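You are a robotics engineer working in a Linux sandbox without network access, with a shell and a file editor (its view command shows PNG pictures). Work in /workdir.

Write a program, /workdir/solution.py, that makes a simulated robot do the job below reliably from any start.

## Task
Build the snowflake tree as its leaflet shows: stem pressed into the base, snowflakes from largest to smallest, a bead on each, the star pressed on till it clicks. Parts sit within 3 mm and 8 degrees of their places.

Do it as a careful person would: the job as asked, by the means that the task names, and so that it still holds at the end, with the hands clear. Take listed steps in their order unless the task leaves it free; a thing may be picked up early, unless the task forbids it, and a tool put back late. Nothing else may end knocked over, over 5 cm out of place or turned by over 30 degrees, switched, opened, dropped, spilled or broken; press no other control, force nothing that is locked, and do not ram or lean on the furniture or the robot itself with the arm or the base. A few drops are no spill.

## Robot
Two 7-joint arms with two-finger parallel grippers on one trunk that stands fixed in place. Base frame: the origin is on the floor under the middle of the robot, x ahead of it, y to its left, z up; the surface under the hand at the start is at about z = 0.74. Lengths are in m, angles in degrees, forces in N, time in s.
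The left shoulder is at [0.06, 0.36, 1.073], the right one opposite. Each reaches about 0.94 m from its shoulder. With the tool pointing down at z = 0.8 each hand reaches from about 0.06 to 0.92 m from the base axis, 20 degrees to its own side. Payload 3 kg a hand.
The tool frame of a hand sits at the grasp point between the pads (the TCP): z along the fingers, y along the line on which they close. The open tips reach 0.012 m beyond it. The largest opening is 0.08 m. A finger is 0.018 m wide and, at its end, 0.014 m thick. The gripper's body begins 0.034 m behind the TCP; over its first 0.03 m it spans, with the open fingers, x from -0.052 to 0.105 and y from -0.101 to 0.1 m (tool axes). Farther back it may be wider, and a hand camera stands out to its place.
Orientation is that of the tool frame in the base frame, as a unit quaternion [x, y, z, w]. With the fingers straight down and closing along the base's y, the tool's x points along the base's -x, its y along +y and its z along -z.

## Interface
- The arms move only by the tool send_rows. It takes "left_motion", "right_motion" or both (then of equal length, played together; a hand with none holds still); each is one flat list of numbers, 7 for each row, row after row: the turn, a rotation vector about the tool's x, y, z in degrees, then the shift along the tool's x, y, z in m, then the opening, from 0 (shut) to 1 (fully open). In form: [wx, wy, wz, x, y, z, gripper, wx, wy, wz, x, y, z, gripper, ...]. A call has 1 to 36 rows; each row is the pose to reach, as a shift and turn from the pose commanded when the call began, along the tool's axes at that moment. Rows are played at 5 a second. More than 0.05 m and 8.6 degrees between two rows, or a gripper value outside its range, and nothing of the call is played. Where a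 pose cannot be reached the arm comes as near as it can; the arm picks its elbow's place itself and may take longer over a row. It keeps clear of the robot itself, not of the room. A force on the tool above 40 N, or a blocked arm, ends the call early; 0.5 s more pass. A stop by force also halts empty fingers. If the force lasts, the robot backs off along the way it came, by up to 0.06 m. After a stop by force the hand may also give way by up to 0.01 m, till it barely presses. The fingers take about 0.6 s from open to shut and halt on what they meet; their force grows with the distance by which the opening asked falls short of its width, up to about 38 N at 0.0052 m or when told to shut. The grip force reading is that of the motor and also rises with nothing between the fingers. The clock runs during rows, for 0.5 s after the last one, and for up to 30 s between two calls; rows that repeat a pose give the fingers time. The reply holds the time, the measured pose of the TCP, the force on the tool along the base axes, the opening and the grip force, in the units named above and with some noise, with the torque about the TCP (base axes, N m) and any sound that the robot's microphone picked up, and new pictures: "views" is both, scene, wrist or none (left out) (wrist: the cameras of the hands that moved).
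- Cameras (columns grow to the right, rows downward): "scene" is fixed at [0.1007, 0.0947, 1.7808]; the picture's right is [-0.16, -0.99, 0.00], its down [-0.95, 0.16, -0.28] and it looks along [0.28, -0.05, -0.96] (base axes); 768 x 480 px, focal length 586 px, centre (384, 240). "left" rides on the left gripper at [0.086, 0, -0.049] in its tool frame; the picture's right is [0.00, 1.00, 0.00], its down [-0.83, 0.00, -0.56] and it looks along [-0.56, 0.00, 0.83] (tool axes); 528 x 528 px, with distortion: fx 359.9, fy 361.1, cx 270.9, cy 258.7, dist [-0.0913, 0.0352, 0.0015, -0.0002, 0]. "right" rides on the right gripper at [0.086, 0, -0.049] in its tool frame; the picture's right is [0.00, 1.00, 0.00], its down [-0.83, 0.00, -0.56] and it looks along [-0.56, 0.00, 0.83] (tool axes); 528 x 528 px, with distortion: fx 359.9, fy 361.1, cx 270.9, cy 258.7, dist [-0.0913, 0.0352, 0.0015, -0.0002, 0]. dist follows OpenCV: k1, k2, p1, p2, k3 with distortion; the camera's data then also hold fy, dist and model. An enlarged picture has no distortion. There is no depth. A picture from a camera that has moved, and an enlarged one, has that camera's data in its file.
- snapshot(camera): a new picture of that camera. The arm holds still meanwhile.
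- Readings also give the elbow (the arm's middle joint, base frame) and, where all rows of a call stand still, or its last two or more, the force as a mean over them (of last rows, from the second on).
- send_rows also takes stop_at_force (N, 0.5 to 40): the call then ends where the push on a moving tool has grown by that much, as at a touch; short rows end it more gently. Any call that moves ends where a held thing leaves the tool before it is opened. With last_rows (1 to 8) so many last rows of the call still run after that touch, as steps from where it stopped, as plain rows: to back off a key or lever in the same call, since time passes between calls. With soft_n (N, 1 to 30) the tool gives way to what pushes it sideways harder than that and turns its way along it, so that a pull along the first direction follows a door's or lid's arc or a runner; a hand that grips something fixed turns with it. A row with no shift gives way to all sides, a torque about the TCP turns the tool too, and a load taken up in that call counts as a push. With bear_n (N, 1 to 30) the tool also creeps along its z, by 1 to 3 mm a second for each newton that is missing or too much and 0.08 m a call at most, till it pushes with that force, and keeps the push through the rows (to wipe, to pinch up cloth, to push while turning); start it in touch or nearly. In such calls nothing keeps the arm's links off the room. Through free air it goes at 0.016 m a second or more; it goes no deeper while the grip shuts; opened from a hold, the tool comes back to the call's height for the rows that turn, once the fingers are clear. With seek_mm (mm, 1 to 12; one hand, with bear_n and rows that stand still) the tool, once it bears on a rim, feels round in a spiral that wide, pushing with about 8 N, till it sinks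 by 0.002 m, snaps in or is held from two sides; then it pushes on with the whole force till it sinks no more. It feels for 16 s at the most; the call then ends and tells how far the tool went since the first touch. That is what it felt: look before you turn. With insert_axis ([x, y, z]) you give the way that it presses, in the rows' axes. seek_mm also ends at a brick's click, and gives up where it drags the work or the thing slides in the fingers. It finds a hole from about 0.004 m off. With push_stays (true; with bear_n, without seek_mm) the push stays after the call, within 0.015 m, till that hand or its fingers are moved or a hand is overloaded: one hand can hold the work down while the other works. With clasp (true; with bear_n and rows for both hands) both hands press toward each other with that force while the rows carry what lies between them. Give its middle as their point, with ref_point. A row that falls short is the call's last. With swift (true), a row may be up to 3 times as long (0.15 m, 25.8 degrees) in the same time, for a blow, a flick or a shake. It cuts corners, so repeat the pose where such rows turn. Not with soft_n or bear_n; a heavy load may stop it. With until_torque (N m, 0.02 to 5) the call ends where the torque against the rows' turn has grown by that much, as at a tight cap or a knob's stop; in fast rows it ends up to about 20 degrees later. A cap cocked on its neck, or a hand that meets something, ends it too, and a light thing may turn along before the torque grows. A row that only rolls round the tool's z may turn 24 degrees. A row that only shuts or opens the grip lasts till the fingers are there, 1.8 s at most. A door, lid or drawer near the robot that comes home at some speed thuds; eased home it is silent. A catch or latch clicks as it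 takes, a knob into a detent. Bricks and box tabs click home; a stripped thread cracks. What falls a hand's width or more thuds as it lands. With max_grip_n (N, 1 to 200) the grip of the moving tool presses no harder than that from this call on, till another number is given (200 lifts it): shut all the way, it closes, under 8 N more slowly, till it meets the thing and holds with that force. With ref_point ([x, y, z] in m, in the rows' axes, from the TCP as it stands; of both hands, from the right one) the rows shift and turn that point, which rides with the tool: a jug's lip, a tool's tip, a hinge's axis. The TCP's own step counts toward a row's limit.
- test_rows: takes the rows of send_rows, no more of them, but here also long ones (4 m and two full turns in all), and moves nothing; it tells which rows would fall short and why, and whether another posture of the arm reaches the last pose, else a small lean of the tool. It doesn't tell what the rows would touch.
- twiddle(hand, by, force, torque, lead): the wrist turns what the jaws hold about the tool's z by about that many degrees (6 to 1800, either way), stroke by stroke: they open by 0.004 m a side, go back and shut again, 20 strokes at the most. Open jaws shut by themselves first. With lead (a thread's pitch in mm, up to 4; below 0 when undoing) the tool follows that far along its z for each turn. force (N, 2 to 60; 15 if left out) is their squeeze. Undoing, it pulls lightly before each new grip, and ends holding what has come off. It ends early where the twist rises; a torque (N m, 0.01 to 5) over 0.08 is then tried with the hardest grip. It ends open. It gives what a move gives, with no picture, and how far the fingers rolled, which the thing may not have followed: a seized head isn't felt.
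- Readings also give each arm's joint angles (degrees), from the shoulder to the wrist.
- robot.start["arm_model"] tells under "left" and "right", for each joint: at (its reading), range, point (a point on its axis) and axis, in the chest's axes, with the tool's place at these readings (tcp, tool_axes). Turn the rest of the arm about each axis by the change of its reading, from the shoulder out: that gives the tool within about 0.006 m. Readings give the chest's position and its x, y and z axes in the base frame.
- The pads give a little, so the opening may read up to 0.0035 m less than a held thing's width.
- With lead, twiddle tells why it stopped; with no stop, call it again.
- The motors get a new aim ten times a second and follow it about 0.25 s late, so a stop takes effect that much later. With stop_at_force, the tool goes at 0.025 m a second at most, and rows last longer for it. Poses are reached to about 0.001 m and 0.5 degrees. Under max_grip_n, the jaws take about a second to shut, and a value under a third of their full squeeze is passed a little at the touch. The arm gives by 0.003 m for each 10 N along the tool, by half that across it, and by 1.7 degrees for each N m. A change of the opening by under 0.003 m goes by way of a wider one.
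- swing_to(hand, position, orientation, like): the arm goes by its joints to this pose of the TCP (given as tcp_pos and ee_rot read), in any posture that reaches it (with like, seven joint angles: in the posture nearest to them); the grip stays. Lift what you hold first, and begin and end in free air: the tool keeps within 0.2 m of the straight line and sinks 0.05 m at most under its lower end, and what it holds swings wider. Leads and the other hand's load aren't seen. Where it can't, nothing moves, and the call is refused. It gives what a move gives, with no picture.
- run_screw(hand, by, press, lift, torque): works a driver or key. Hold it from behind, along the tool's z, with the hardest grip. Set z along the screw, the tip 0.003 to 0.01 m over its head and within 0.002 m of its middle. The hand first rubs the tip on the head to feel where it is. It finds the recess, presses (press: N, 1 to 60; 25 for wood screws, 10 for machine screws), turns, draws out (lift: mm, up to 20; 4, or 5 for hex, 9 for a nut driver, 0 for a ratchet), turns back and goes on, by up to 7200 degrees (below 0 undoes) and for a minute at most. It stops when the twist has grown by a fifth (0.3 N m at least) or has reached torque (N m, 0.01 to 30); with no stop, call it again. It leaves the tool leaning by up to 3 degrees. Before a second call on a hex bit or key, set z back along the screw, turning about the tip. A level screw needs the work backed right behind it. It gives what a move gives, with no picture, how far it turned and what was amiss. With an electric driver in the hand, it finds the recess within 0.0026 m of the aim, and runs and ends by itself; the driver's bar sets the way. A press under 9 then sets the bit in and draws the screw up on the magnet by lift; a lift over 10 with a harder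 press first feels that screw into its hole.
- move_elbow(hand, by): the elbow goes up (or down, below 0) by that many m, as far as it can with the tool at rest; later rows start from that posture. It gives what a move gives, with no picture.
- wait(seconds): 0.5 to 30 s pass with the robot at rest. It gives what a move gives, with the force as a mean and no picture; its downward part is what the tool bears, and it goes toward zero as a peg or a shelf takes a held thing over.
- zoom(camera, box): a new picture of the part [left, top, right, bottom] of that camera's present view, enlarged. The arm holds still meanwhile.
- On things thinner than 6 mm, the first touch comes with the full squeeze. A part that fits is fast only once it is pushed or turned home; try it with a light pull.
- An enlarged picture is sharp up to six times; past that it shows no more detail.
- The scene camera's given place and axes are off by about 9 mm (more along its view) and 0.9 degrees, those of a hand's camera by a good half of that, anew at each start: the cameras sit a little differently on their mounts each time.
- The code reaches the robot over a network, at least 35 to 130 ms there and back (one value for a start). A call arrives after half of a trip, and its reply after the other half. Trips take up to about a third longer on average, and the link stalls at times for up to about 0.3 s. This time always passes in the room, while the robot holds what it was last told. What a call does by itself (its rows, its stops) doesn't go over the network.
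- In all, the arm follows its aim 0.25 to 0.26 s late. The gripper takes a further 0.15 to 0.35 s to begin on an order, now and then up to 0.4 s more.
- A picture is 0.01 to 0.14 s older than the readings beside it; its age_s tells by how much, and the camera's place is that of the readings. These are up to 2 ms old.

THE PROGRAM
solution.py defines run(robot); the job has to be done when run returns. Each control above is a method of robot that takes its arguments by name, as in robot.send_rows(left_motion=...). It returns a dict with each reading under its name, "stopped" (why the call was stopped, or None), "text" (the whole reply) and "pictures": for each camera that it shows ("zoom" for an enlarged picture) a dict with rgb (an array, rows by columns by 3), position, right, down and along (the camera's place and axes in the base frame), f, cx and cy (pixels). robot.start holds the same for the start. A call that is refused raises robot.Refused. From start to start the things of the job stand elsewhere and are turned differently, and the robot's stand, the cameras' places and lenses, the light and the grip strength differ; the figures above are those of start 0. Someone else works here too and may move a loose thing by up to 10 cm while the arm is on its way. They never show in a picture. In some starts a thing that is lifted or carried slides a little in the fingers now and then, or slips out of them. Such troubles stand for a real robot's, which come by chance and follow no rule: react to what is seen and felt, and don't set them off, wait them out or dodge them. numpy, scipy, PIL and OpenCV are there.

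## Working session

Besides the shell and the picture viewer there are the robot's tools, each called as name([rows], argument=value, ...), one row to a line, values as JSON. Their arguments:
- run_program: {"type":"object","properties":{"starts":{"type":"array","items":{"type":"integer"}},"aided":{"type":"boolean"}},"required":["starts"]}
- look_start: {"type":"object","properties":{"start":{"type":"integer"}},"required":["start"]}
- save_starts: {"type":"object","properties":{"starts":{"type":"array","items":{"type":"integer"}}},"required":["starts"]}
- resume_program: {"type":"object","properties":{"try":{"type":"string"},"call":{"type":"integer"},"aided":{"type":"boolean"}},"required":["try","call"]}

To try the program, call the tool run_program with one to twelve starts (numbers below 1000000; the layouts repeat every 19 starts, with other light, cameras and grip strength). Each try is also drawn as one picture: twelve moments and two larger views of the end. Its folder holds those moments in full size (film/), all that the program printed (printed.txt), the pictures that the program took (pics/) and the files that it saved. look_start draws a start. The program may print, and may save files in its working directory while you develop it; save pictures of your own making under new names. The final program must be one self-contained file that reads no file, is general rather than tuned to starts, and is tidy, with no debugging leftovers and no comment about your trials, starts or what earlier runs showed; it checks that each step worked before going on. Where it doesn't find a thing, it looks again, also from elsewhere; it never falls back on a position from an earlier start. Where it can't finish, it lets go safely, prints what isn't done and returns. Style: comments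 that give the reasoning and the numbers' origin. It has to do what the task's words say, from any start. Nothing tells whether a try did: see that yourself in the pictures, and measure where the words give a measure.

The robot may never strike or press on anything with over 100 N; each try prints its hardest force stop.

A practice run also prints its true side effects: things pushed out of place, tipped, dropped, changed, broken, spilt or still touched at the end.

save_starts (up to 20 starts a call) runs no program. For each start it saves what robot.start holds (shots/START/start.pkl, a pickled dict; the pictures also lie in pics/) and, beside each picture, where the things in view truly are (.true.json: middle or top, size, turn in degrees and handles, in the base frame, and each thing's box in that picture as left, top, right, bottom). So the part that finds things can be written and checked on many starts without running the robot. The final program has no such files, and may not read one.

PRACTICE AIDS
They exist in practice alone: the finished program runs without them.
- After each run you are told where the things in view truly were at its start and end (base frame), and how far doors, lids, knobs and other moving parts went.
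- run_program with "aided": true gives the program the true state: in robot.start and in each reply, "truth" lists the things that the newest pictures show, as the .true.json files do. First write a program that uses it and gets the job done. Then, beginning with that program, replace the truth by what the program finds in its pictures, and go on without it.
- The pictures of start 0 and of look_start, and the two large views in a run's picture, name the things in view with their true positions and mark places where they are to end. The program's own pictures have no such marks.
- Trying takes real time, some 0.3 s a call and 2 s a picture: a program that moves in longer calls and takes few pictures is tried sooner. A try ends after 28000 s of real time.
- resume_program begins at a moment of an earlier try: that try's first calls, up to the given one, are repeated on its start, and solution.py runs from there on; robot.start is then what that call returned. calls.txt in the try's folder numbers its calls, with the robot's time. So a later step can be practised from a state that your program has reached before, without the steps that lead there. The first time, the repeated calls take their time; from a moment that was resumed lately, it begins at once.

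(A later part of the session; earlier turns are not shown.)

```bash
cd /workdir && cat dev/p3_shapes.py dev/p4_world.py
```

```text
# ------------------------------------------------------------------ the parts' shapes, and fitting them to pictures
# Sizes were measured in enlarged pictures of the kit. A part's z axis is the one that ends along the stem.

def ring(radius, height, sides=24):
    angles = np.arange(sides) * 2 * np.pi / sides
    return np.column_stack([radius * np.cos(angles), radius * np.sin(angles), np.full(sides, height)])


def lathed(*profile):
    """Corners of the convex round body with these (radius, height) pairs, given in mm."""
    return np.vstack([ring(radius / 1000, height / 1000) for radius, height in profile])


def plate(corners, thickness):
    return np.array([[x, y, z] for x, y in corners for z in (-thickness / 2, thickness / 2)])


def box(*spans):
    """Corners of the box with these spans along x, y and z, given in mm."""
    return np.array(list(itertools.product(*spans))) / 1000


class Shape:
    """A part as a union of convex pieces.

    step: it looks the same after a turn of so many degrees about z (0: round); flips: also upside down.
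    hole: the radius and height of a dark opening in its top.
    """

    def __init__(self, kind, colour, pieces, step=0, flips=False, hole=None):
        self.kind, self.colour, self.pieces, self.step, self.flips, self.hole = kind, colour, pieces, step, flips, hole
        self.corners = np.vstack(pieces)
        self.radius = np.linalg.norm(self.corners[:, :2], axis=1).max()
        self.bottom, self.top = self.corners[:, 2].min(), self.corners[:, 2].max()

    def upright(self, place):
        """The same placing, with z turned upward if the shape cannot tell."""
        return place @ pose(turn_about("x", 180)) if self.flips and place[2, 2] < 0 else place


def flake_shape(colour, radius):
    """Six arms, each a bar with a diamond at its end and two branches, on a hub. One tip lies along x."""
    bar = max(0.085, 0.003 / radius)
    arm = [[(0, bar), (0.8, bar), (0.8, -bar), (0, -bar)],
           [(1, 0), (0.82, 0.145), (0.66, 0), (0.82, -0.145)],
           [(0.37, 0), (0.495, 0.24), (0.655, 0.295), (0.64, 0.14), (0.56, 0)],
           [(0.37, 0), (0.495, -0.24), (0.655, -0.295), (0.64, -0.14), (0.56, 0)]]
    pieces = [plate(np.array(corners) * radius, 0.004) @ turn_about("z", angle).T
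              for corners in arm for angle in range(0, 360, 60)]
    return Shape("flake", colour, pieces + [lathed((12.2, -2), (12.2, 2))], step=60, flips=True)


def star_shape():
    """Five points in the x-z plane, on a socket that opens downward. The origin is the star's middle."""
    kite = np.array([(0, 0), (-0.0073, 0.010), (0, 0.026), (0.0073, 0.010)])
    upward = plate(kite, 0.0105) @ turn_about("x", 90).T
    return Shape("star", "gold", [upward @ turn_about("y", angle).T for angle in range(0, 360, 72)]
                 + [lathed((6.5, -36), (6.5, -10))], step=180)


FLAKES = [flake_shape(("green", "white")[level % 2], 0.057 - 0.005 * level) for level in range(7)]
BEAD = Shape("bead", "red", [lathed((7.8, -7.5), (9.9, -3.8), (10.5, 0), (9.9, 3.8), (7.8, 7.5))],
             flips=True, hole=(0.0045, 0.0075))
BASE = Shape("base", "white", [lathed((50, -22), (50, -3), (47, 0))], hole=(0.004, 0.0))
# The stem's origin is the shoulder under its collar; the pin below it goes into the base.
STEM = Shape("stem", "wood", [lathed((3.5, -15), (3.5, 165), (1.3, 170)), lathed((12, 0), (11, 24))])
STAR = star_shape()
GOOD_FIT = 0.45  # share of the outline that has to lie on edges; a part in plain view gives 0.6 to 0.95


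def cover(mask, pieces, place, view):
    """Fill in the mask where convex pieces show in the view. Returns each one's outline, as corners and as pixels."""
    hulls = []
    for piece in pieces:
        pixels = np.clip(view.project(apply(place, piece)), -1e5, 1e5)
        order = cv2.convexHull(pixels.astype(np.float32), returnPoints=False).ravel()
        cv2.fillConvexPoly(mask, np.round(pixels[order] * 16).astype(np.int32), 1, shift=4)
        hulls.append((piece[order], pixels[order]))
    return hulls


def outline(shape, place, view):
    """Points (in the part's frame) along the shape's outline in the view, with outward normals in the picture."""
    mask = np.zeros_like(view.hidden)
    hulls = cover(mask, shape.pieces, place, view)
    starts, pixels = (np.vstack([hull[i] for hull in hulls]) for i in (0, 1))
    spans, runs = (np.vstack([np.roll(hull[i], -1, axis=0) - hull[i] for hull in hulls]) for i in (0, 1))
    lengths = np.minimum(np.linalg.norm(runs, axis=1), 2000)
    stations = np.linspace(0, lengths.sum(), int(np.clip(lengths.sum() / 2, 40, 900)), endpoint=False)
    edge = np.minimum(np.searchsorted(np.cumsum(lengths), stations, "right"), len(lengths) - 1)
    points = starts[edge] + spans[edge] * (1 - (np.cumsum(lengths)[edge] - stations) / (lengths[edge] + 1e-9))[:, None]
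    normals = unit(runs[edge])[:, ::-1] * [1, -1]
    outside = sample(mask, view.project(apply(place, points)) + 2 * normals, cv2.INTER_NEAREST) == 0
    return points[outside], normals[outside]


def hole_rim(shape, place, view):
    """The same for the rim of the shape's hole, at the end that is nearer to the camera."""
    if shape.hole is None:
        return np.zeros((0, 3)), np.zeros((0, 2))
    points = ring(shape.hole[0], shape.hole[1] * np.sign((view.eye - place[:3, 3]) @ place[:3, 2]), 32)
    pixels = view.project(apply(place, points))
    normals = unit(np.roll(pixels, -1, axis=0) - np.roll(pixels, 1, axis=0))[:, ::-1] * [1, -1]
    return points, normals * np.sign(np.sum(normals * (pixels - pixels.mean(axis=0))))


def nearest_edges(image, pixels, normals, reach):
    """How far along each normal the image falls off, within `reach` pixels, and whether it does at all."""
    step = max(reach / 12, 0.4)
    span = max(2, round(3 / step))  # an edge is about three pixels wide
    stations = (np.arange(25 + span) - 12 - span / 2) * step
    profiles = sample(image, pixels[:, None] + normals[:, None] * stations[:, None])
    falls = profiles[:, :-span] - profiles[:, span:]
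    best = np.argmax(falls * (1 - 0.5 * np.linspace(-1, 1, 25) ** 2), axis=1)
    window = best[:, None] + np.arange(span)
    steps = np.maximum(np.take_along_axis(-np.diff(profiles, axis=1), window, axis=1), 1e-6)
    return (steps * (stations[window] + step / 2)).sum(axis=1) / steps.sum(axis=1), falls[range(len(best)), best] > 0.3


def fit_group(group, guess, views, doubt, pivot=None, reach=0.005):
    """Move a rigid group of shapes, each with its seat in the group, till their outlines lie on the pictures' edges.

    doubt: how far it may be from the guess, in degrees about and in mm along the axes of `pivot` (by
    default the base axes at the group's origin). Returns the placing and the share of the outline in view
    that lies on an edge.
    """
    pivot = pose(place=guess[:3, 3]) if pivot is None else pivot
    relative = np.linalg.inv(pivot) @ guess
    doubt = np.concatenate([np.radians(doubt[:3]), np.array(doubt[3:]) / 1000, [0.7]])
    values = np.zeros(7)  # the last is how many pixels blur and colour thresholds swell an outline

    def placed(trial):
        return pivot @ pose(turn_by(trial[:3]), trial[3:6]) @ relative

    def misses(trial):
        place = placed(trial)
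        return np.concatenate([np.sum((view.project(apply(place, points)) - edges) * normals, axis=1) + swell * trial[6]
                               for view, points, normals, edges, swell in matches])

    for window in np.geomspace(reach, 0.001, 7):
        matches, weights, hits, whole = [], [], [], 0
        for view, (shape, seat) in itertools.product(views, group):
            place = placed(values) @ seat
            scale = view.pixels_per_metre(apply(place, shape.corners.mean(axis=0)))
            facing = abs(unit(view.eye - place[:3, 3]) @ place[:3, 2]) > 0.25  # a rim seen edge-on is no guide
            for (points, normals), image, swell, usable in (
                    (outline(shape, place, view), view.score(shape.colour), 1, True),
                    (hole_rim(shape, place, view), -view.light, 0, facing)):
                pixels = view.project(apply(place, points))
                shown = view.shows(pixels)
                whole += len(shown)
                if shown.sum() < 8:
                    continue
                offsets, found = nearest_edges(image, pixels[shown], normals[shown], window * scale)
                matches.append((view, apply(seat, points[shown]), normals[shown],
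                                pixels[shown] + normals[shown] * offsets[:, None], swell))
                strays = offsets - swell * values[6]
                # Errors along an outline go together, so a whole outline counts as 25 measurements.
                weight = 25 / len(shown) / max(1.0, 0.0003 * scale) ** 2
                weights.append(found * usable * weight / (1 + (strays / max(1.2, 0.6 * window * scale)) ** 2) ** 2)
                hits.append(found & usable & (abs(strays) < max(1.2, 0.0007 * scale)))
        if sum(map(len, hits)) < max(1, 0.05 * whole):
            return guess, 0.0
        values = improve(misses, values, np.concatenate(weights), np.zeros(7), doubt)
    return placed(values), float(np.concatenate(hits).mean())


def fit(shape, guess, views, doubt, pivot=None, reach=0.005):
    return fit_group([(shape, np.eye(4))], guess, views, doubt, pivot, reach)


# ------------------------------------------------------------------ the table and what is on it
# Maps have one cell for each 2 mm square of the table in reach; rows run along x and columns along y.

CELL = 0.002
MAP_CORNER = np.array([0.0, -0.8])
MAP_SHAPE = (650, 800)
CELL_PLACES = np.stack(np.indices(MAP_SHAPE), axis=-1) * CELL + MAP_CORNER


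def cell_of(points):
    cells = np.round((np.asarray(points)[..., :2] - MAP_CORNER) / CELL).astype(int)
    return tuple(np.moveaxis(np.clip(cells, 0, np.array(MAP_SHAPE) - 1), -1, 0))


def within(point, radius):
    return np.linalg.norm(CELL_PLACES - point[:2], axis=-1) < radius


def widened(heights, by):
    return cv2.dilate(heights, disc(round(by / CELL)))


def stamp(heights, shape, place, corner=MAP_CORNER):
    """Raise the map to the top of each of the shape's pieces."""
    for piece in shape.pieces:
        points = apply(place, piece)
        cells = (points[:, :2] - corner) / CELL
        first = np.maximum(cells.min(axis=0).astype(int), 0)
        window = heights[tuple(map(slice, first, np.maximum(cells.max(axis=0).astype(int) + 2, first)))]
        if window.size:
            hull = cv2.convexHull(np.round((cells - first)[:, ::-1] * 16).astype(np.int32))
            mask = cv2.fillConvexPoly(np.zeros(window.shape, np.uint8), hull, 1, shift=4)
            np.maximum(window, mask * points[:, 2].max(), out=window)


def from_above(views, colour, height):
    """Each view's score for that colour on the level plane at that height, and where it shows that plane."""
    layers = []
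    for view in views:
        frame = view.frame
        camera = np.array([[view.focal[0], 0, view.centre[0]], [0, view.focal[1], view.centre[1]], [0, 0, 1]])
        plane = np.column_stack([[0, CELL, 0], [CELL, 0, 0], np.append(MAP_CORNER, height) - frame[:3, 3]])
        shown = (view.hidden == 0).astype(np.float32)
        layers.append(cv2.warpPerspective(np.dstack([view.score(colour) * shown, shown]), camera @ frame[:3, :3].T @ plane,
                                          MAP_SHAPE[::-1], flags=cv2.INTER_LINEAR | cv2.WARP_INVERSE_MAP))
    return np.moveaxis(np.array(layers), -1, 0)


def agreement(views, colour, height):
    """Mean score over the views that show a cell: high only where the colour really lies at that height."""
    scores, shown = from_above(views, colour, height)
    return scores.sum(axis=0) / np.maximum(shown.sum(axis=0), 1)


def find_mat(views, height):
    """The mat's middle and turn as a pose, or None if the views do not show all of it."""
    mask = cv2.morphologyEx((agreement(views, "mat", height) > 0.5).astype(np.uint8), cv2.MORPH_OPEN, disc(3))
    points = CELL_PLACES[largest_patch(mask > 0)]
    if len(points) * CELL ** 2 < 0.5 * MAT_SIZE.prod():
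        return None
    middle, sides, turn = cv2.minAreaRect(points.astype(np.float32))
    turn = wrapped(turn + (90 if sides[0] > sides[1] else 0), 180)
    return pose(turn_about("z", turn), [*middle, height]) if abs(np.sort(sides) - MAT_SIZE).max() < 0.06 else None


def map_ground(views, mat):
    """Heights of the table, the mat and what stands beside it."""
    table = mat[2, 3] - MAT_THICKNESS
    local = (CELL_PLACES - mat[:2, 3]) @ mat[:2, :2]
    off_mat = (abs(local) - MAT_SIZE / 2).max(axis=-1)
    ground = np.where(off_mat < 0, mat[2, 3], table).astype(np.float32)
    # A cell that any view shows as bare table has nothing on it. Of the others, the leaflet and the printer
    # are grey or white. Before the mat there is only the table's edge.
    bare = from_above(views, "table", table)[0].max(axis=0) > 0.5
    taken = ~bare & (agreement(views, "white", table) > 0.3) & (off_mat > 0.003) & (local[..., 0] > -MAT_SIZE[0] / 2)
    taken = cv2.morphologyEx(cv2.morphologyEx(taken.astype(np.uint8), cv2.MORPH_OPEN, disc(2)), cv2.MORPH_CLOSE, disc(8))
    labels, count = ndimage.label(taken)
    for label in range(1, count + 1):
        cells = labels == label
        hull = cv2.convexHull(CELL_PLACES[cells].astype(np.float32))[:, 0]
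        runs = np.roll(hull, -1, axis=0) - hull
        front = np.argmax(-runs @ mat[:2, 1] - abs(runs @ mat[:2, 0]))  # the longest edge that faces the robot
        along = (CELL_PLACES - hull[front]) @ unit(runs[front])
        behind = (CELL_PLACES - hull[front]) @ (unit(runs[front])[::-1] * [-1, 1])
        foot = cells & (behind < 0.012)
        if np.ptp(along[foot]) > 0.25 and abs(local[foot, 1].mean()) < MAT_SIZE[1] / 2:
            # A long straight foot behind the mat is the leaflet's, which is some 6 mm thick.
            cells = (along > along[foot].min() - 0.004) & (along < along[foot].max() + 0.004) & (behind > -0.001)
            rise = np.minimum(0.006 + behind * np.tan(np.radians(60)), LEAFLET_HEIGHT)
            ground[cells] = np.maximum(ground, table + rise)[cells]
        elif cells.sum() * CELL ** 2 > 0.03 ** 2:
            ground[cells] = np.maximum(ground[cells], table + CLUTTER_HEIGHT)
    return ground


def rests(shape):
    """The ways a part can lie: its turn, its origin's height over the ground, and heights at which it shows.

    The kit holds flakes on 12 mm posts and the stem in a 16 mm block. A lying stem rests on collar and tip.
    """
    level = np.eye(3)
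    return {
        "flake": [(level, 0.014, [0.016], range(0, 60, 10)), (level, 0.002, [0.004], range(0, 60, 10))],
        "bead": [(level, 0.0075, [0.004], [0])],
        "base": [(level, 0.022, [0.022], [0])],
        "stem": [(level, 0.016, [0.06, 0.09, 0.12, 0.15], [0]),
                 (turn_about("y", 93.5), 0.012, [0.007], range(0, 360, 6))],
        "star": [(level, 0.036, [0.03, 0.045], range(0, 180, 15)),
                 (turn_about("x", 90), 0.006, [0.008], range(0, 360, 15))],
    }[shape.kind]


def sightings(shape, views, world, area, count):
    """The `count` likeliest placings of a shape in an area of the map, from matching its plan to the colours."""
    rows, columns = ndimage.find_objects(ndimage.binary_dilation(area, iterations=1).astype(int))[0]
    half = round(np.linalg.norm(shape.corners, axis=1).max() / CELL) + 6
    window = tuple(slice(max(span.start - half, 0), span.stop + half) for span in (rows, columns))
    found = []
    for turn, lift, levels, yaws in rests(shape):
        evidence = np.mean([agreement(views, shape.colour, world.mat[2, 3] + level)[window] for level in levels], axis=0)
        matches = []
        for yaw in yaws:
            plan = np.zeros((2 * half + 1,) * 2, np.float32)
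            stamp(plan, shape, pose(turn_about("z", yaw) @ turn, UP * lift), np.full(2, -half * CELL))
            inside = plan > max(min(levels) - 0.005, 0)
            around = (cv2.dilate(inside.astype(np.uint8), disc(4)) > 0) & ~inside
            matches.append(cv2.filter2D(evidence, -1, inside / inside.sum() - around / around.sum()))
        best = np.max(matches, axis=0) * area[window]
        for row, column in np.argwhere((best > 0.15) & (best == cv2.dilate(best, disc(6)))):
            spot = CELL_PLACES[window][row, column]
            yaw = yaws[np.argmax([match[row, column] for match in matches])]
            found.append((best[row, column], pose(turn_about("z", yaw) @ turn, [*spot, world.level_at(spot) + lift])))
    return [place for _, place in sorted(found, key=lambda entry: -entry[0])[:count]]


def find_all(shape, views, world, area, wanted):
    """Up to `wanted` separate placings of the shape that fit the views well, best first."""
    fits = []
    for seed in sightings(shape, views, world, area, wanted + 3):
        showing = [view for view in views if view.shows(view.project(seed[:3, 3]))]
        # A bead's plan says nothing about its axis: it may also lean on something or lie on its side.
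        starts = [np.eye(3)] + [turn_about("z", way) @ turn_about("y", tilt) for tilt, ways in ((45, 360), (90, 180))
                                for way in range(0, ways, 60) if shape is BEAD]
        best = None, 0.0
        for start in starts:
            if best[1] < 0.85:
                trial = fit(shape, seed @ pose(start), showing, [20, 20, 20, 5, 5, 6])
                best = max(best, trial, key=lambda entry: entry[1])
        if best[1] > GOOD_FIT:
            fits.append(best)
    places = []
    for place, _ in sorted(fits, key=lambda entry: -entry[1]):
        if all(np.linalg.norm(place[:3, 3] - other[:3, 3]) > 0.015 for other in places):
            places.append(world.rested(shape, shape.upright(place)))
    return places[:wanted]


class Part:
    """A loose part and where it was last seen."""

    def __init__(self, name, shape, place):
        self.name, self.shape, self.place = name, shape, place


class World:
    """What is known of the table: the ground, the loose parts and the tree so far."""

    def __init__(self):
        self.mat = None
        self.ground = np.full(MAP_SHAPE, TABLE_GUESS + LEAFLET_HEIGHT, np.float32)  # till it is mapped
        self.fixtures = np.zeros(MAP_SHAPE, np.float32)  # the posts and blocks that hold the parts
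        self.loose = []
        self.tree = None  # the top of the base's hole, turned as the mat is
        self.built = []  # shapes on the tree, each with its seat in the tree's frame

    def on_mat(self, points, margin=0.0):
        local = (np.asarray(points)[..., :2] - self.mat[:2, 3]) @ self.mat[:2, :2]
        return np.all(abs(local) < MAT_SIZE / 2 + margin, axis=-1)

    def level_at(self, point):
        return self.mat[2, 3] - (0.0 if self.on_mat(point) else MAT_THICKNESS)

    def rested(self, shape, place):
        """The placing made exact where it is within the fit's error of lying flat on its support."""
        for turn, lift, _, _ in rests(shape):
            up = place[:3, :3] @ turn.T @ UP
            height = self.level_at(place[:3, 3]) + lift
            if angle_between(up, UP) < (11 if shape is BEAD else 4) and abs(place[2, 3] - height) < 0.003:
                return pose(turn_between(up, UP) @ place[:3, :3], [*place[:2, 3], height])
        return place

    def note_fixture(self, part):
        """A part that stands clear of the ground stands on something that will stay there."""
        radius, top = {"flake": (0.011, 0.020), "stem": (0.026, 0.016), "star": (0.004, 0.014)}[part.shape.kind]
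        self.fixtures[within(part.place[:3, 3], radius)] = self.mat[2, 3] + top

    def heights(self, without=None, built=None):
        """The height map, less one loose part, with the tree as built so far or as given."""
        heights = np.maximum(self.ground, self.fixtures)
        for part in self.loose:
            if part is not without:
                stamp(heights, part.shape, part.place)
        for shape, seat in self.built if built is None else built:
            stamp(heights, shape, self.tree @ seat)
        return heights
```

```bash
cd /workdir && cat dev/p5_arm.py dev/p6_plan.py
```

```text
# ------------------------------------------------------------------ the arms
# The hand's measures are in mm in the tool frame, from the robot's description and from side views.

PAD_MIDDLE = 0.003  # beyond the TCP
FULL_OPENING = 0.08
UPPER_ARM, FOREARM, WRIST_OFFSET, WRIST_HEIGHT = 0.327, 0.393, 0.088, 0.207  # from start["arm_model"]
HAND_BOXES = [
    box((-21, 21), (-103, 103), (-75, -34)),  # palm
    box((-32, 32), (-105, 105), (-108, -75)),  # back of the hand
    box((-53, -21), (-18, 18), (-86, -44)),  # box on the side away from the camera
    apply(pose(turn_about("y", -34), [0.086, 0, -0.049]), box((-12, 12), (-13, 13), (-26, -2))),  # camera
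    apply(pose(turn_about("y", -21), [0.026, 0, -0.089]), box((0, 62), (-5, 5), (-10, 0))),  # its rod
]


class Mishap(Exception):
    """A step did not work; it can be done over after a new look."""


class GiveUp(Exception):
    """The job cannot go on."""


class Load:
    """What is in the fingers: its shape, its placing in the tool frame, and the gap that it keeps open."""

    def __init__(self, shape, placing, gap):
        self.shape, self.placing, self.gap = shape, placing, gap


def finger_pieces(gap):
    """Pad, slanting link and root of both fingers, as convex pieces with eight corners."""
    link = np.array([(x, y, z) for x in (-10, 10) for pair in (((16, -24), (7, -5)), ((26, -24), (14, -5)))
                     for y, z in pair]) / 1000
    one = [box((-9, 9), (0, 14), (-5.5, 12)), link, box((-10.5, 10.5), (11, 26), (-34, -22))]
    return [(piece + [0, gap / 2, 0]) * [1, side, 1] for piece in one for side in (1, -1)]


def skin(corners, spacing):
    """Points on the faces of a piece with eight corners."""
    cube = corners.reshape(2, 2, 2, 3)
    counts = [int(np.linalg.norm(np.diff(cube, axis=axis), axis=-1).max() / spacing) + 2 for axis in range(3)]
    shares = np.array(list(itertools.product(*(np.linspace(0, 1, count) for count in counts))))
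    shares = shares[np.any((shares == 0) | (shares == 1), axis=1)]
    return np.einsum("ni,nj,nk,ijkc->nc", *(np.column_stack([1 - share, share]) for share in shares.T), cube)


def tube(start, end, radius):
    """Points on a tube, close enough together that the stem cannot pass between them."""
    length = np.linalg.norm(end - start)
    wall = np.vstack([ring(radius, height, int(radius * 750)) for height in np.arange(0, length, 0.008)])
    return apply(pose(turn_between(UP, (end - start) / length), start), wall)


@functools.lru_cache(maxsize=None)
def finger_skin(gap_mm):
    return np.vstack([skin(piece, 0.003) for piece in finger_pieces(gap_mm / 1000)])


def heading_of(hand):
    """Where the hand's camera would point if the hand were stood upright."""
    return bearing(turn_between(hand[:3, 2], -UP) @ hand[:3, 0])


class Arm:
    """One arm: its readings, its camera, a rough model of its posture, and its moves."""

    def __init__(self, robot, side, readings):
        self.robot, self.side, self.readings = robot, side, readings
        self.sign = 1 if side == "left" else -1
        self.lens = Lens()
        self.opening = self.gap
        self.load = None
        self.clicked = False
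        self.mount = np.linalg.inv(self.hand) @ View(robot.start["pictures"][side], self.lens).given
        model = robot.start["arm_model"][side]
        chest = pose(np.array(readings["chest axes"]).T, readings["chest position"])
        self.shoulder = apply(chest, model["point"][1])
        # The hand's turn against the wrist's offset with the last joint in the middle of its range.
        offset = np.subtract(model["point"][6], model["point"][5]) @ np.array(model["tool_axes"]).T
        sense = np.sign(np.dot(model["axis"][6], model["tool_axes"][2]))
        self.middle_roll = -bearing(offset) + sense * (np.mean(model["range"][6]) - model["at"][6])
        # The wrist has a handle that points along that offset in the same middle position.
        handle = apply(pose(turn_about("z", -self.middle_roll)), box((30, 92), (-24, 24), (-150, -108)))
        self.body = np.vstack([skin(piece, 0.006) for piece in HAND_BOXES + [handle]]
                              + [tube(-0.108 * UP, -0.25 * UP, 0.046)])
        self.forearm = tube(-0.05 * UP, 0.25 * UP, 0.12) * [0.5, 1, 1]  # twice as wide as it is high

    @property
    def hand(self):
        return pose(Rotation.from_quat(self.readings[self.side + "_ee_rot"]).as_matrix(),
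                    self.readings[self.side + "_tcp_pos"])

    @property
    def gap(self):
        return self.readings[self.side + "_finger_gap"]

    def posture(self, hand):
        """Wrist, forearm direction, stretch, roll from mid range and wrist bend for a hand pose, with the elbow up."""
        tool = hand[:3, 2]
        above = hand[:3, 3] - WRIST_HEIGHT * tool
        outward = offset = unit((above - self.shoulder) * [1, 1, 0])
        for _ in range(3):
            wrist = above - WRIST_OFFSET * offset
            stretch = np.linalg.norm(wrist - self.shoulder)
            cosine = (stretch ** 2 + FOREARM ** 2 - UPPER_ARM ** 2) / (2 * stretch * FOREARM)
            # The forearm's axis dips 12 degrees under the line from elbow to wrist.
            slope = np.arcsin((wrist - self.shoulder)[2] / stretch) - np.arccos(np.clip(cosine, -1, 1)) - np.radians(12)
            forearm = unit((wrist - self.shoulder) * [1, 1, 0]) * np.cos(slope) + UP * np.sin(slope)
            offset = unit(forearm - (forearm @ tool) * tool)
        roll = wrapped(-bearing(offset @ hand[:3, :3]) - self.middle_roll)
        bend = angle_between(forearm, tool) * np.sign(unit(np.cross(forearm, tool)) @ np.cross(UP, outward) + 0.3)
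        return wrist, forearm, stretch, roll, bend

    def strain(self, hand):
        """0 for an easy pose, some units near a limit of the arm, infinite beyond it.

        The arm is straight at 0.72 and rolls 164 degrees each way; a straight wrist loses a way to turn.
        """
        _, _, stretch, roll, bend = self.posture(hand)
        if not (0.24 < stretch < 0.713 and abs(roll) < 152 and bend > 12):
            return np.inf
        return 4 * (ramp(stretch, 0.66, 0.713) + ramp(abs(roll), 110, 152) + ramp(bend, 30, 12))

    def rise_needed(self, hand, heights, gap, load=()):
        """How far the hand has to go up (or may go down) for it, the forearm and these tool points to clear the map."""
        wrist, forearm, *_ = self.posture(hand)
        hinge = unit(np.cross(hand[:3, 2], forearm))
        points = np.vstack([apply(hand, np.vstack([self.body, finger_skin(round(gap * 1000)), *load])),
                            apply(pose(np.column_stack([np.cross(forearm, hinge), hinge, -forearm]), wrist), self.forearm)])
        return float(np.max(heights[cell_of(points)] - points[:, 2]))

    def glide(self, start, end, step, angle=6):
        """Poses after `start` up to `end`, so far apart at most, turning the way that the last joint allows."""
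        headings = np.array([heading_of(start), heading_of(end)])
        sweep = bearing(end[:3, 3] - self.shoulder) - bearing(start[:3, 3] - self.shoulder)
        expected = sweep - (self.posture(end)[3] - self.posture(start)[3])
        swing = expected + wrapped(headings[1] - headings[0] - expected)
        first, last = (turn_about("z", -heading) @ hand[:3, :3] for heading, hand in zip(headings, (start, end)))
        tilt = Rotation.from_matrix(last @ first.T).as_rotvec()
        shift = end[:3, 3] - start[:3, 3]
        count = int(max(np.linalg.norm(shift) / step, (abs(swing) + np.degrees(np.linalg.norm(tilt))) / angle)) + 1
        return [pose(turn_about("z", headings[0] + swing * share) @ turn_by(tilt * share) @ first,
                     start[:3, 3] + shift * share) for share in np.arange(1, count + 1) / count]

    def rows(self, poses):
        """Rows from the measured pose. The robot adds them to its commanded pose, which works off the arm's sag."""
        steps = np.linalg.inv(self.hand) @ np.array(poses)
        rows = np.column_stack([Rotation.from_matrix(steps[:, :3, :3]).as_rotvec(degrees=True), steps[:, :3, 3],
                                np.full(len(steps), min(self.opening / FULL_OPENING, 1.0))])
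        return {self.side + "_motion": rows.ravel().tolist()}

    def reaches(self, *poses):
        """The robot's own verdict on going through these poses."""
        path = [self.hand]
        for end in poses:
            path += self.glide(path[-1], end, 1.0, 60)
        return "fall short" not in self.robot.test_rows(**self.rows(path[1:]))["text"]

    def send(self, poses, **options):
        """Play the poses. Returns why the arm stopped short, or None; raises Mishap if the load is lost."""
        for first in range(0, len(poses), 20):  # 20 rows stay under half a turn from where their call began
            shift, turn = difference(self.hand, poses[first])
            if shift > 0.049 or turn > 8.5:
                return "it fell behind"
            reply = self.robot.send_rows(**self.rows(poses[first:first + 20]), **options)
            self.readings.update(reply)
            self.clicked |= bool(re.search(r"heard:.*(snap|click)", reply["text"]))
            if self.load and self.gap < self.load.gap - 0.003:
                self.load = None
                raise Mishap("it slipped out of the fingers")
            if reply["stopped"]:
                return reply["stopped"]
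        return None

    def line(self, end, step=0.02, **options):
        """A straight move in rows of this length. The last row is repeated for the arm to come to rest."""
        return self.send(self.glide(self.hand, end, step) + [end], **options)

    def settle(self, end):
        """Go there and work off what the joints' friction leaves, which is up to 2 mm."""
        for _ in range(4):
            if np.any(np.array(difference(self.hand, end)) > (0.0005, 0.4)):
                self.line(end)

    def travel(self, end, heights):
        """Go to a pose as low as 25 mm of room under and around arm and load allow, and straight down at the end."""
        path = [self.hand] + self.glide(self.hand, end, 0.015, 3.5)
        room = widened(heights, 0.025)
        load = [apply(self.load.placing, self.load.shape.corners)] if self.load else []
        levels = np.array([hand[2, 3] + max(0.0, self.rise_needed(hand, room, self.gap, load) + 0.025) for hand in path])
        # One hill without dips, begun a step early and ended a step late.
        levels = np.minimum(np.maximum.accumulate(levels), np.maximum.accumulate(levels[::-1])[::-1])
        over = [shifted(hand, UP * (level - hand[2, 3])) for hand, level in zip(path, ndimage.maximum_filter1d(levels, 3))]
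        across = [hand for before, after in zip(over, over[1:]) for hand in self.glide(before, after, 0.02)]
        # The arm cuts corners unless their pose is repeated.
        stopped = self.send(self.glide(path[0], over[0], 0.03) + [over[0]] + across[1::2] + [over[-1]] * 2
                            + self.glide(over[-1], end, 0.025) + [end])
        if stopped or difference(self.hand, end)[0] > 0.012:
            raise Mishap(f"the {self.side} hand did not get to where it was sent ({stopped})")

    def set_fingers(self, opening, force=None):
        self.opening, self.load = opening, None
        self.send([self.hand] * 2, **({"max_grip_n": force} if force else {}))

    def look(self, points=None):
        """A picture of the whole view, or enlarged as far as still shows these points."""
        picture = self.robot.start["pictures"][self.side]
        size = len(picture["rgb"])
        half = size / 2
        if points is not None:
            local = apply(np.linalg.inv(self.hand @ self.mount @ self.lens.seat), points)
            pixels = local[:, :2] / np.maximum(local[:, 2:], 0.005) * picture["f"] + [picture["cx"], picture["cy"]]
            low, high = np.clip([pixels.min(axis=0), pixels.max(axis=0)], 0, size)
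            half = max((high - low).max() / 2 + 20, size / 8)
        if half < 0.4 * size:
            middle = np.clip((low + high) / 2, half, size - half)
            reply = self.robot.zoom(camera=self.side, box=np.round([*(middle - half), *(middle + half)]).tolist())
        else:
            reply = self.robot.snapshot(camera=self.side)
        self.readings.update(reply)
        view = View(reply["pictures"]["zoom" if half < 0.4 * size else self.side], self.lens)
        self.hide_in(view)
        return view

    def hide_in(self, view, pieces=()):
        """Mark the fingers, and these pieces of the hand, as hiding what lies behind them in the view."""
        mask = np.zeros_like(view.hidden)
        cover(mask, finger_pieces(self.gap) + list(pieces), self.hand, view)
        view.hidden |= cv2.dilate(mask, disc(round(self.lens.doubt * view.pixels_per_metre(self.hand[:3, 3])) + 2))


# ------------------------------------------------------------------ choosing grips

SLACK = 0.010  # the fingers open this much wider than the part
TIP_ROOM = 0.0015  # kept between the hand and what is under it
QUIET_FALL = 0.075  # a part may slide this far down the stem without a thud


def grips(shape, place):
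    """Hand poses with the middle of the pads on the part, each with the width held and a cost for awkwardness."""
    if shape.kind == "flake":
        # The pads meet the outer corners of two neighbouring diamonds and stay outside the branches, which
        # end at 0.42 of the radius. The hub then lies clear of the palm and in plain view of the camera.
        for notch, lean in itertools.product(range(30, 360, 60), (0, 15)):
            pads = towards(notch) * (0.5 * shape.radius + 0.009) + UP * 0.003
            yield place @ pose(hand_turn(notch + 180, lean), pads), 1.08 * shape.radius, lean / 5
        return
    pads = apply(place, [0, 0, 0.149 if shape is STEM else 0])  # the stem's tip then stays 16 mm short of the palm
    width = {"bead": 0.021, "stem": 0.007, "star": 0.012}[shape.kind]
    if shape is STAR:
        headings = [(bearing(place[:3, 0]) + way, 0) for way in (0, 180)]
    elif abs(place[2, 2]) > 0.97:
        headings = [(way, 0) for way in range(0, 360, 15)]
    else:  # the pads have to close across the axis; a bead is round enough to allow for a little less
        headings = [(bearing(place[:3, 2]) + way + skew, abs(skew) / 5)
                    for way in (0, 180) for skew in ((0, -15, 15) if shape is BEAD else (0,))]
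    # Off the pads' middle, the fingers fit beside the mat's edge or the leaflet's foot.
    for (heading, cost), lean, aside in itertools.product(headings, (0, 17, -15, 34), (0, -0.003, 0.003)):
        yield (pose(hand_turn(heading, lean), pads + towards(heading) * aside), width,
               cost + abs(lean) / 12 + abs(aside) * 500)


class Room:
    """A height map with the margins that a hand needs at rest (2 mm) and would like to have (12 mm)."""

    def __init__(self, heights):
        self.tight, self.easy = widened(heights, 0.002), widened(heights, 0.012)


class Target:
    """Where a part is to go, the map of what it meets there, and how far from there it may be let go."""

    def __init__(self, seat, heights, most_fall=0.002):
        self.seat, self.room, self.most_fall = seat, Room(heights), most_fall

    def best_hand(self, arm, shape, placing, width, coming_from):
        """The cheapest hand pose that seats a part so held: (cost, pose, how far above it the hand has to stop)."""
        options = []
        for spin, flip in itertools.product(range(0, 360, shape.step or 15), (0, 180) if shape.flips else (0,)):
            hand = self.seat @ pose(turn_about("z", spin) @ turn_about("x", flip)) @ np.linalg.inv(placing)
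            if hand[2, 2] < 0.1:
                options.append((angle_between(hand[:3, 2], -UP) / 12 + difference(hand, coming_from)[1] / 60
                                + max(arm.strain(hand), arm.strain(shifted(hand, UP * self.most_fall))), hand))
        best = np.inf, None, None
        for cost, hand in sorted(options, key=lambda option: option[0]):
            if cost >= best[0]:
                break
            fall = max(0.0, arm.rise_needed(hand, self.room.tight, width + SLACK) + TIP_ROOM)
            cost += 20 * fall + 12 * ramp(fall, QUIET_FALL, QUIET_FALL + 0.015)
            if fall <= self.most_fall and cost < best[0]:
                best = cost, hand, fall
        return best


def plans(arms, part, heights, target):
    """Ways to pick the part up and bring it to the target, cheapest first: (cost, arm, hand pose, width, end pose).

    The cost adds up the arm's strain, the hand's lean, its nearness to other things and the part's fall.
    """
    room = Room(heights)
    picks = []
    for (pads, width, cost), arm in itertools.product(grips(part.shape, part.place), arms):
        hand = pads @ pose(place=-UP * PAD_MIDDLE)
        cost += arm.strain(hand) + 8 * max(0.0, -arm.sign * hand[1, 3])  # each hand is best on its own side
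        if hand[2, 2] < -0.7 and cost < np.inf:
            picks.append((cost, arm, hand, width))
    found = []
    for cost, arm, hand, width in sorted(picks, key=lambda pick: pick[0]):
        if len(found) >= 4 and cost > found[0][0]:
            break
        rise = max(0.0, arm.rise_needed(hand, room.tight, width + SLACK) + TIP_ROOM)
        if rise > 0.007:  # the part would be at the pads' very edge
            continue
        hand = shifted(hand, UP * rise)
        cost += 300 * rise + 4 * ramp(arm.rise_needed(hand, room.easy, width + SLACK), 0, 0.01)
        more, end, _ = target.best_hand(arm, part.shape, np.linalg.inv(hand) @ part.place, width, hand)
        if end is not None:
            found = sorted(found + [(cost + more, arm, hand, width, end)], key=lambda plan: plan[0])
    return found
```

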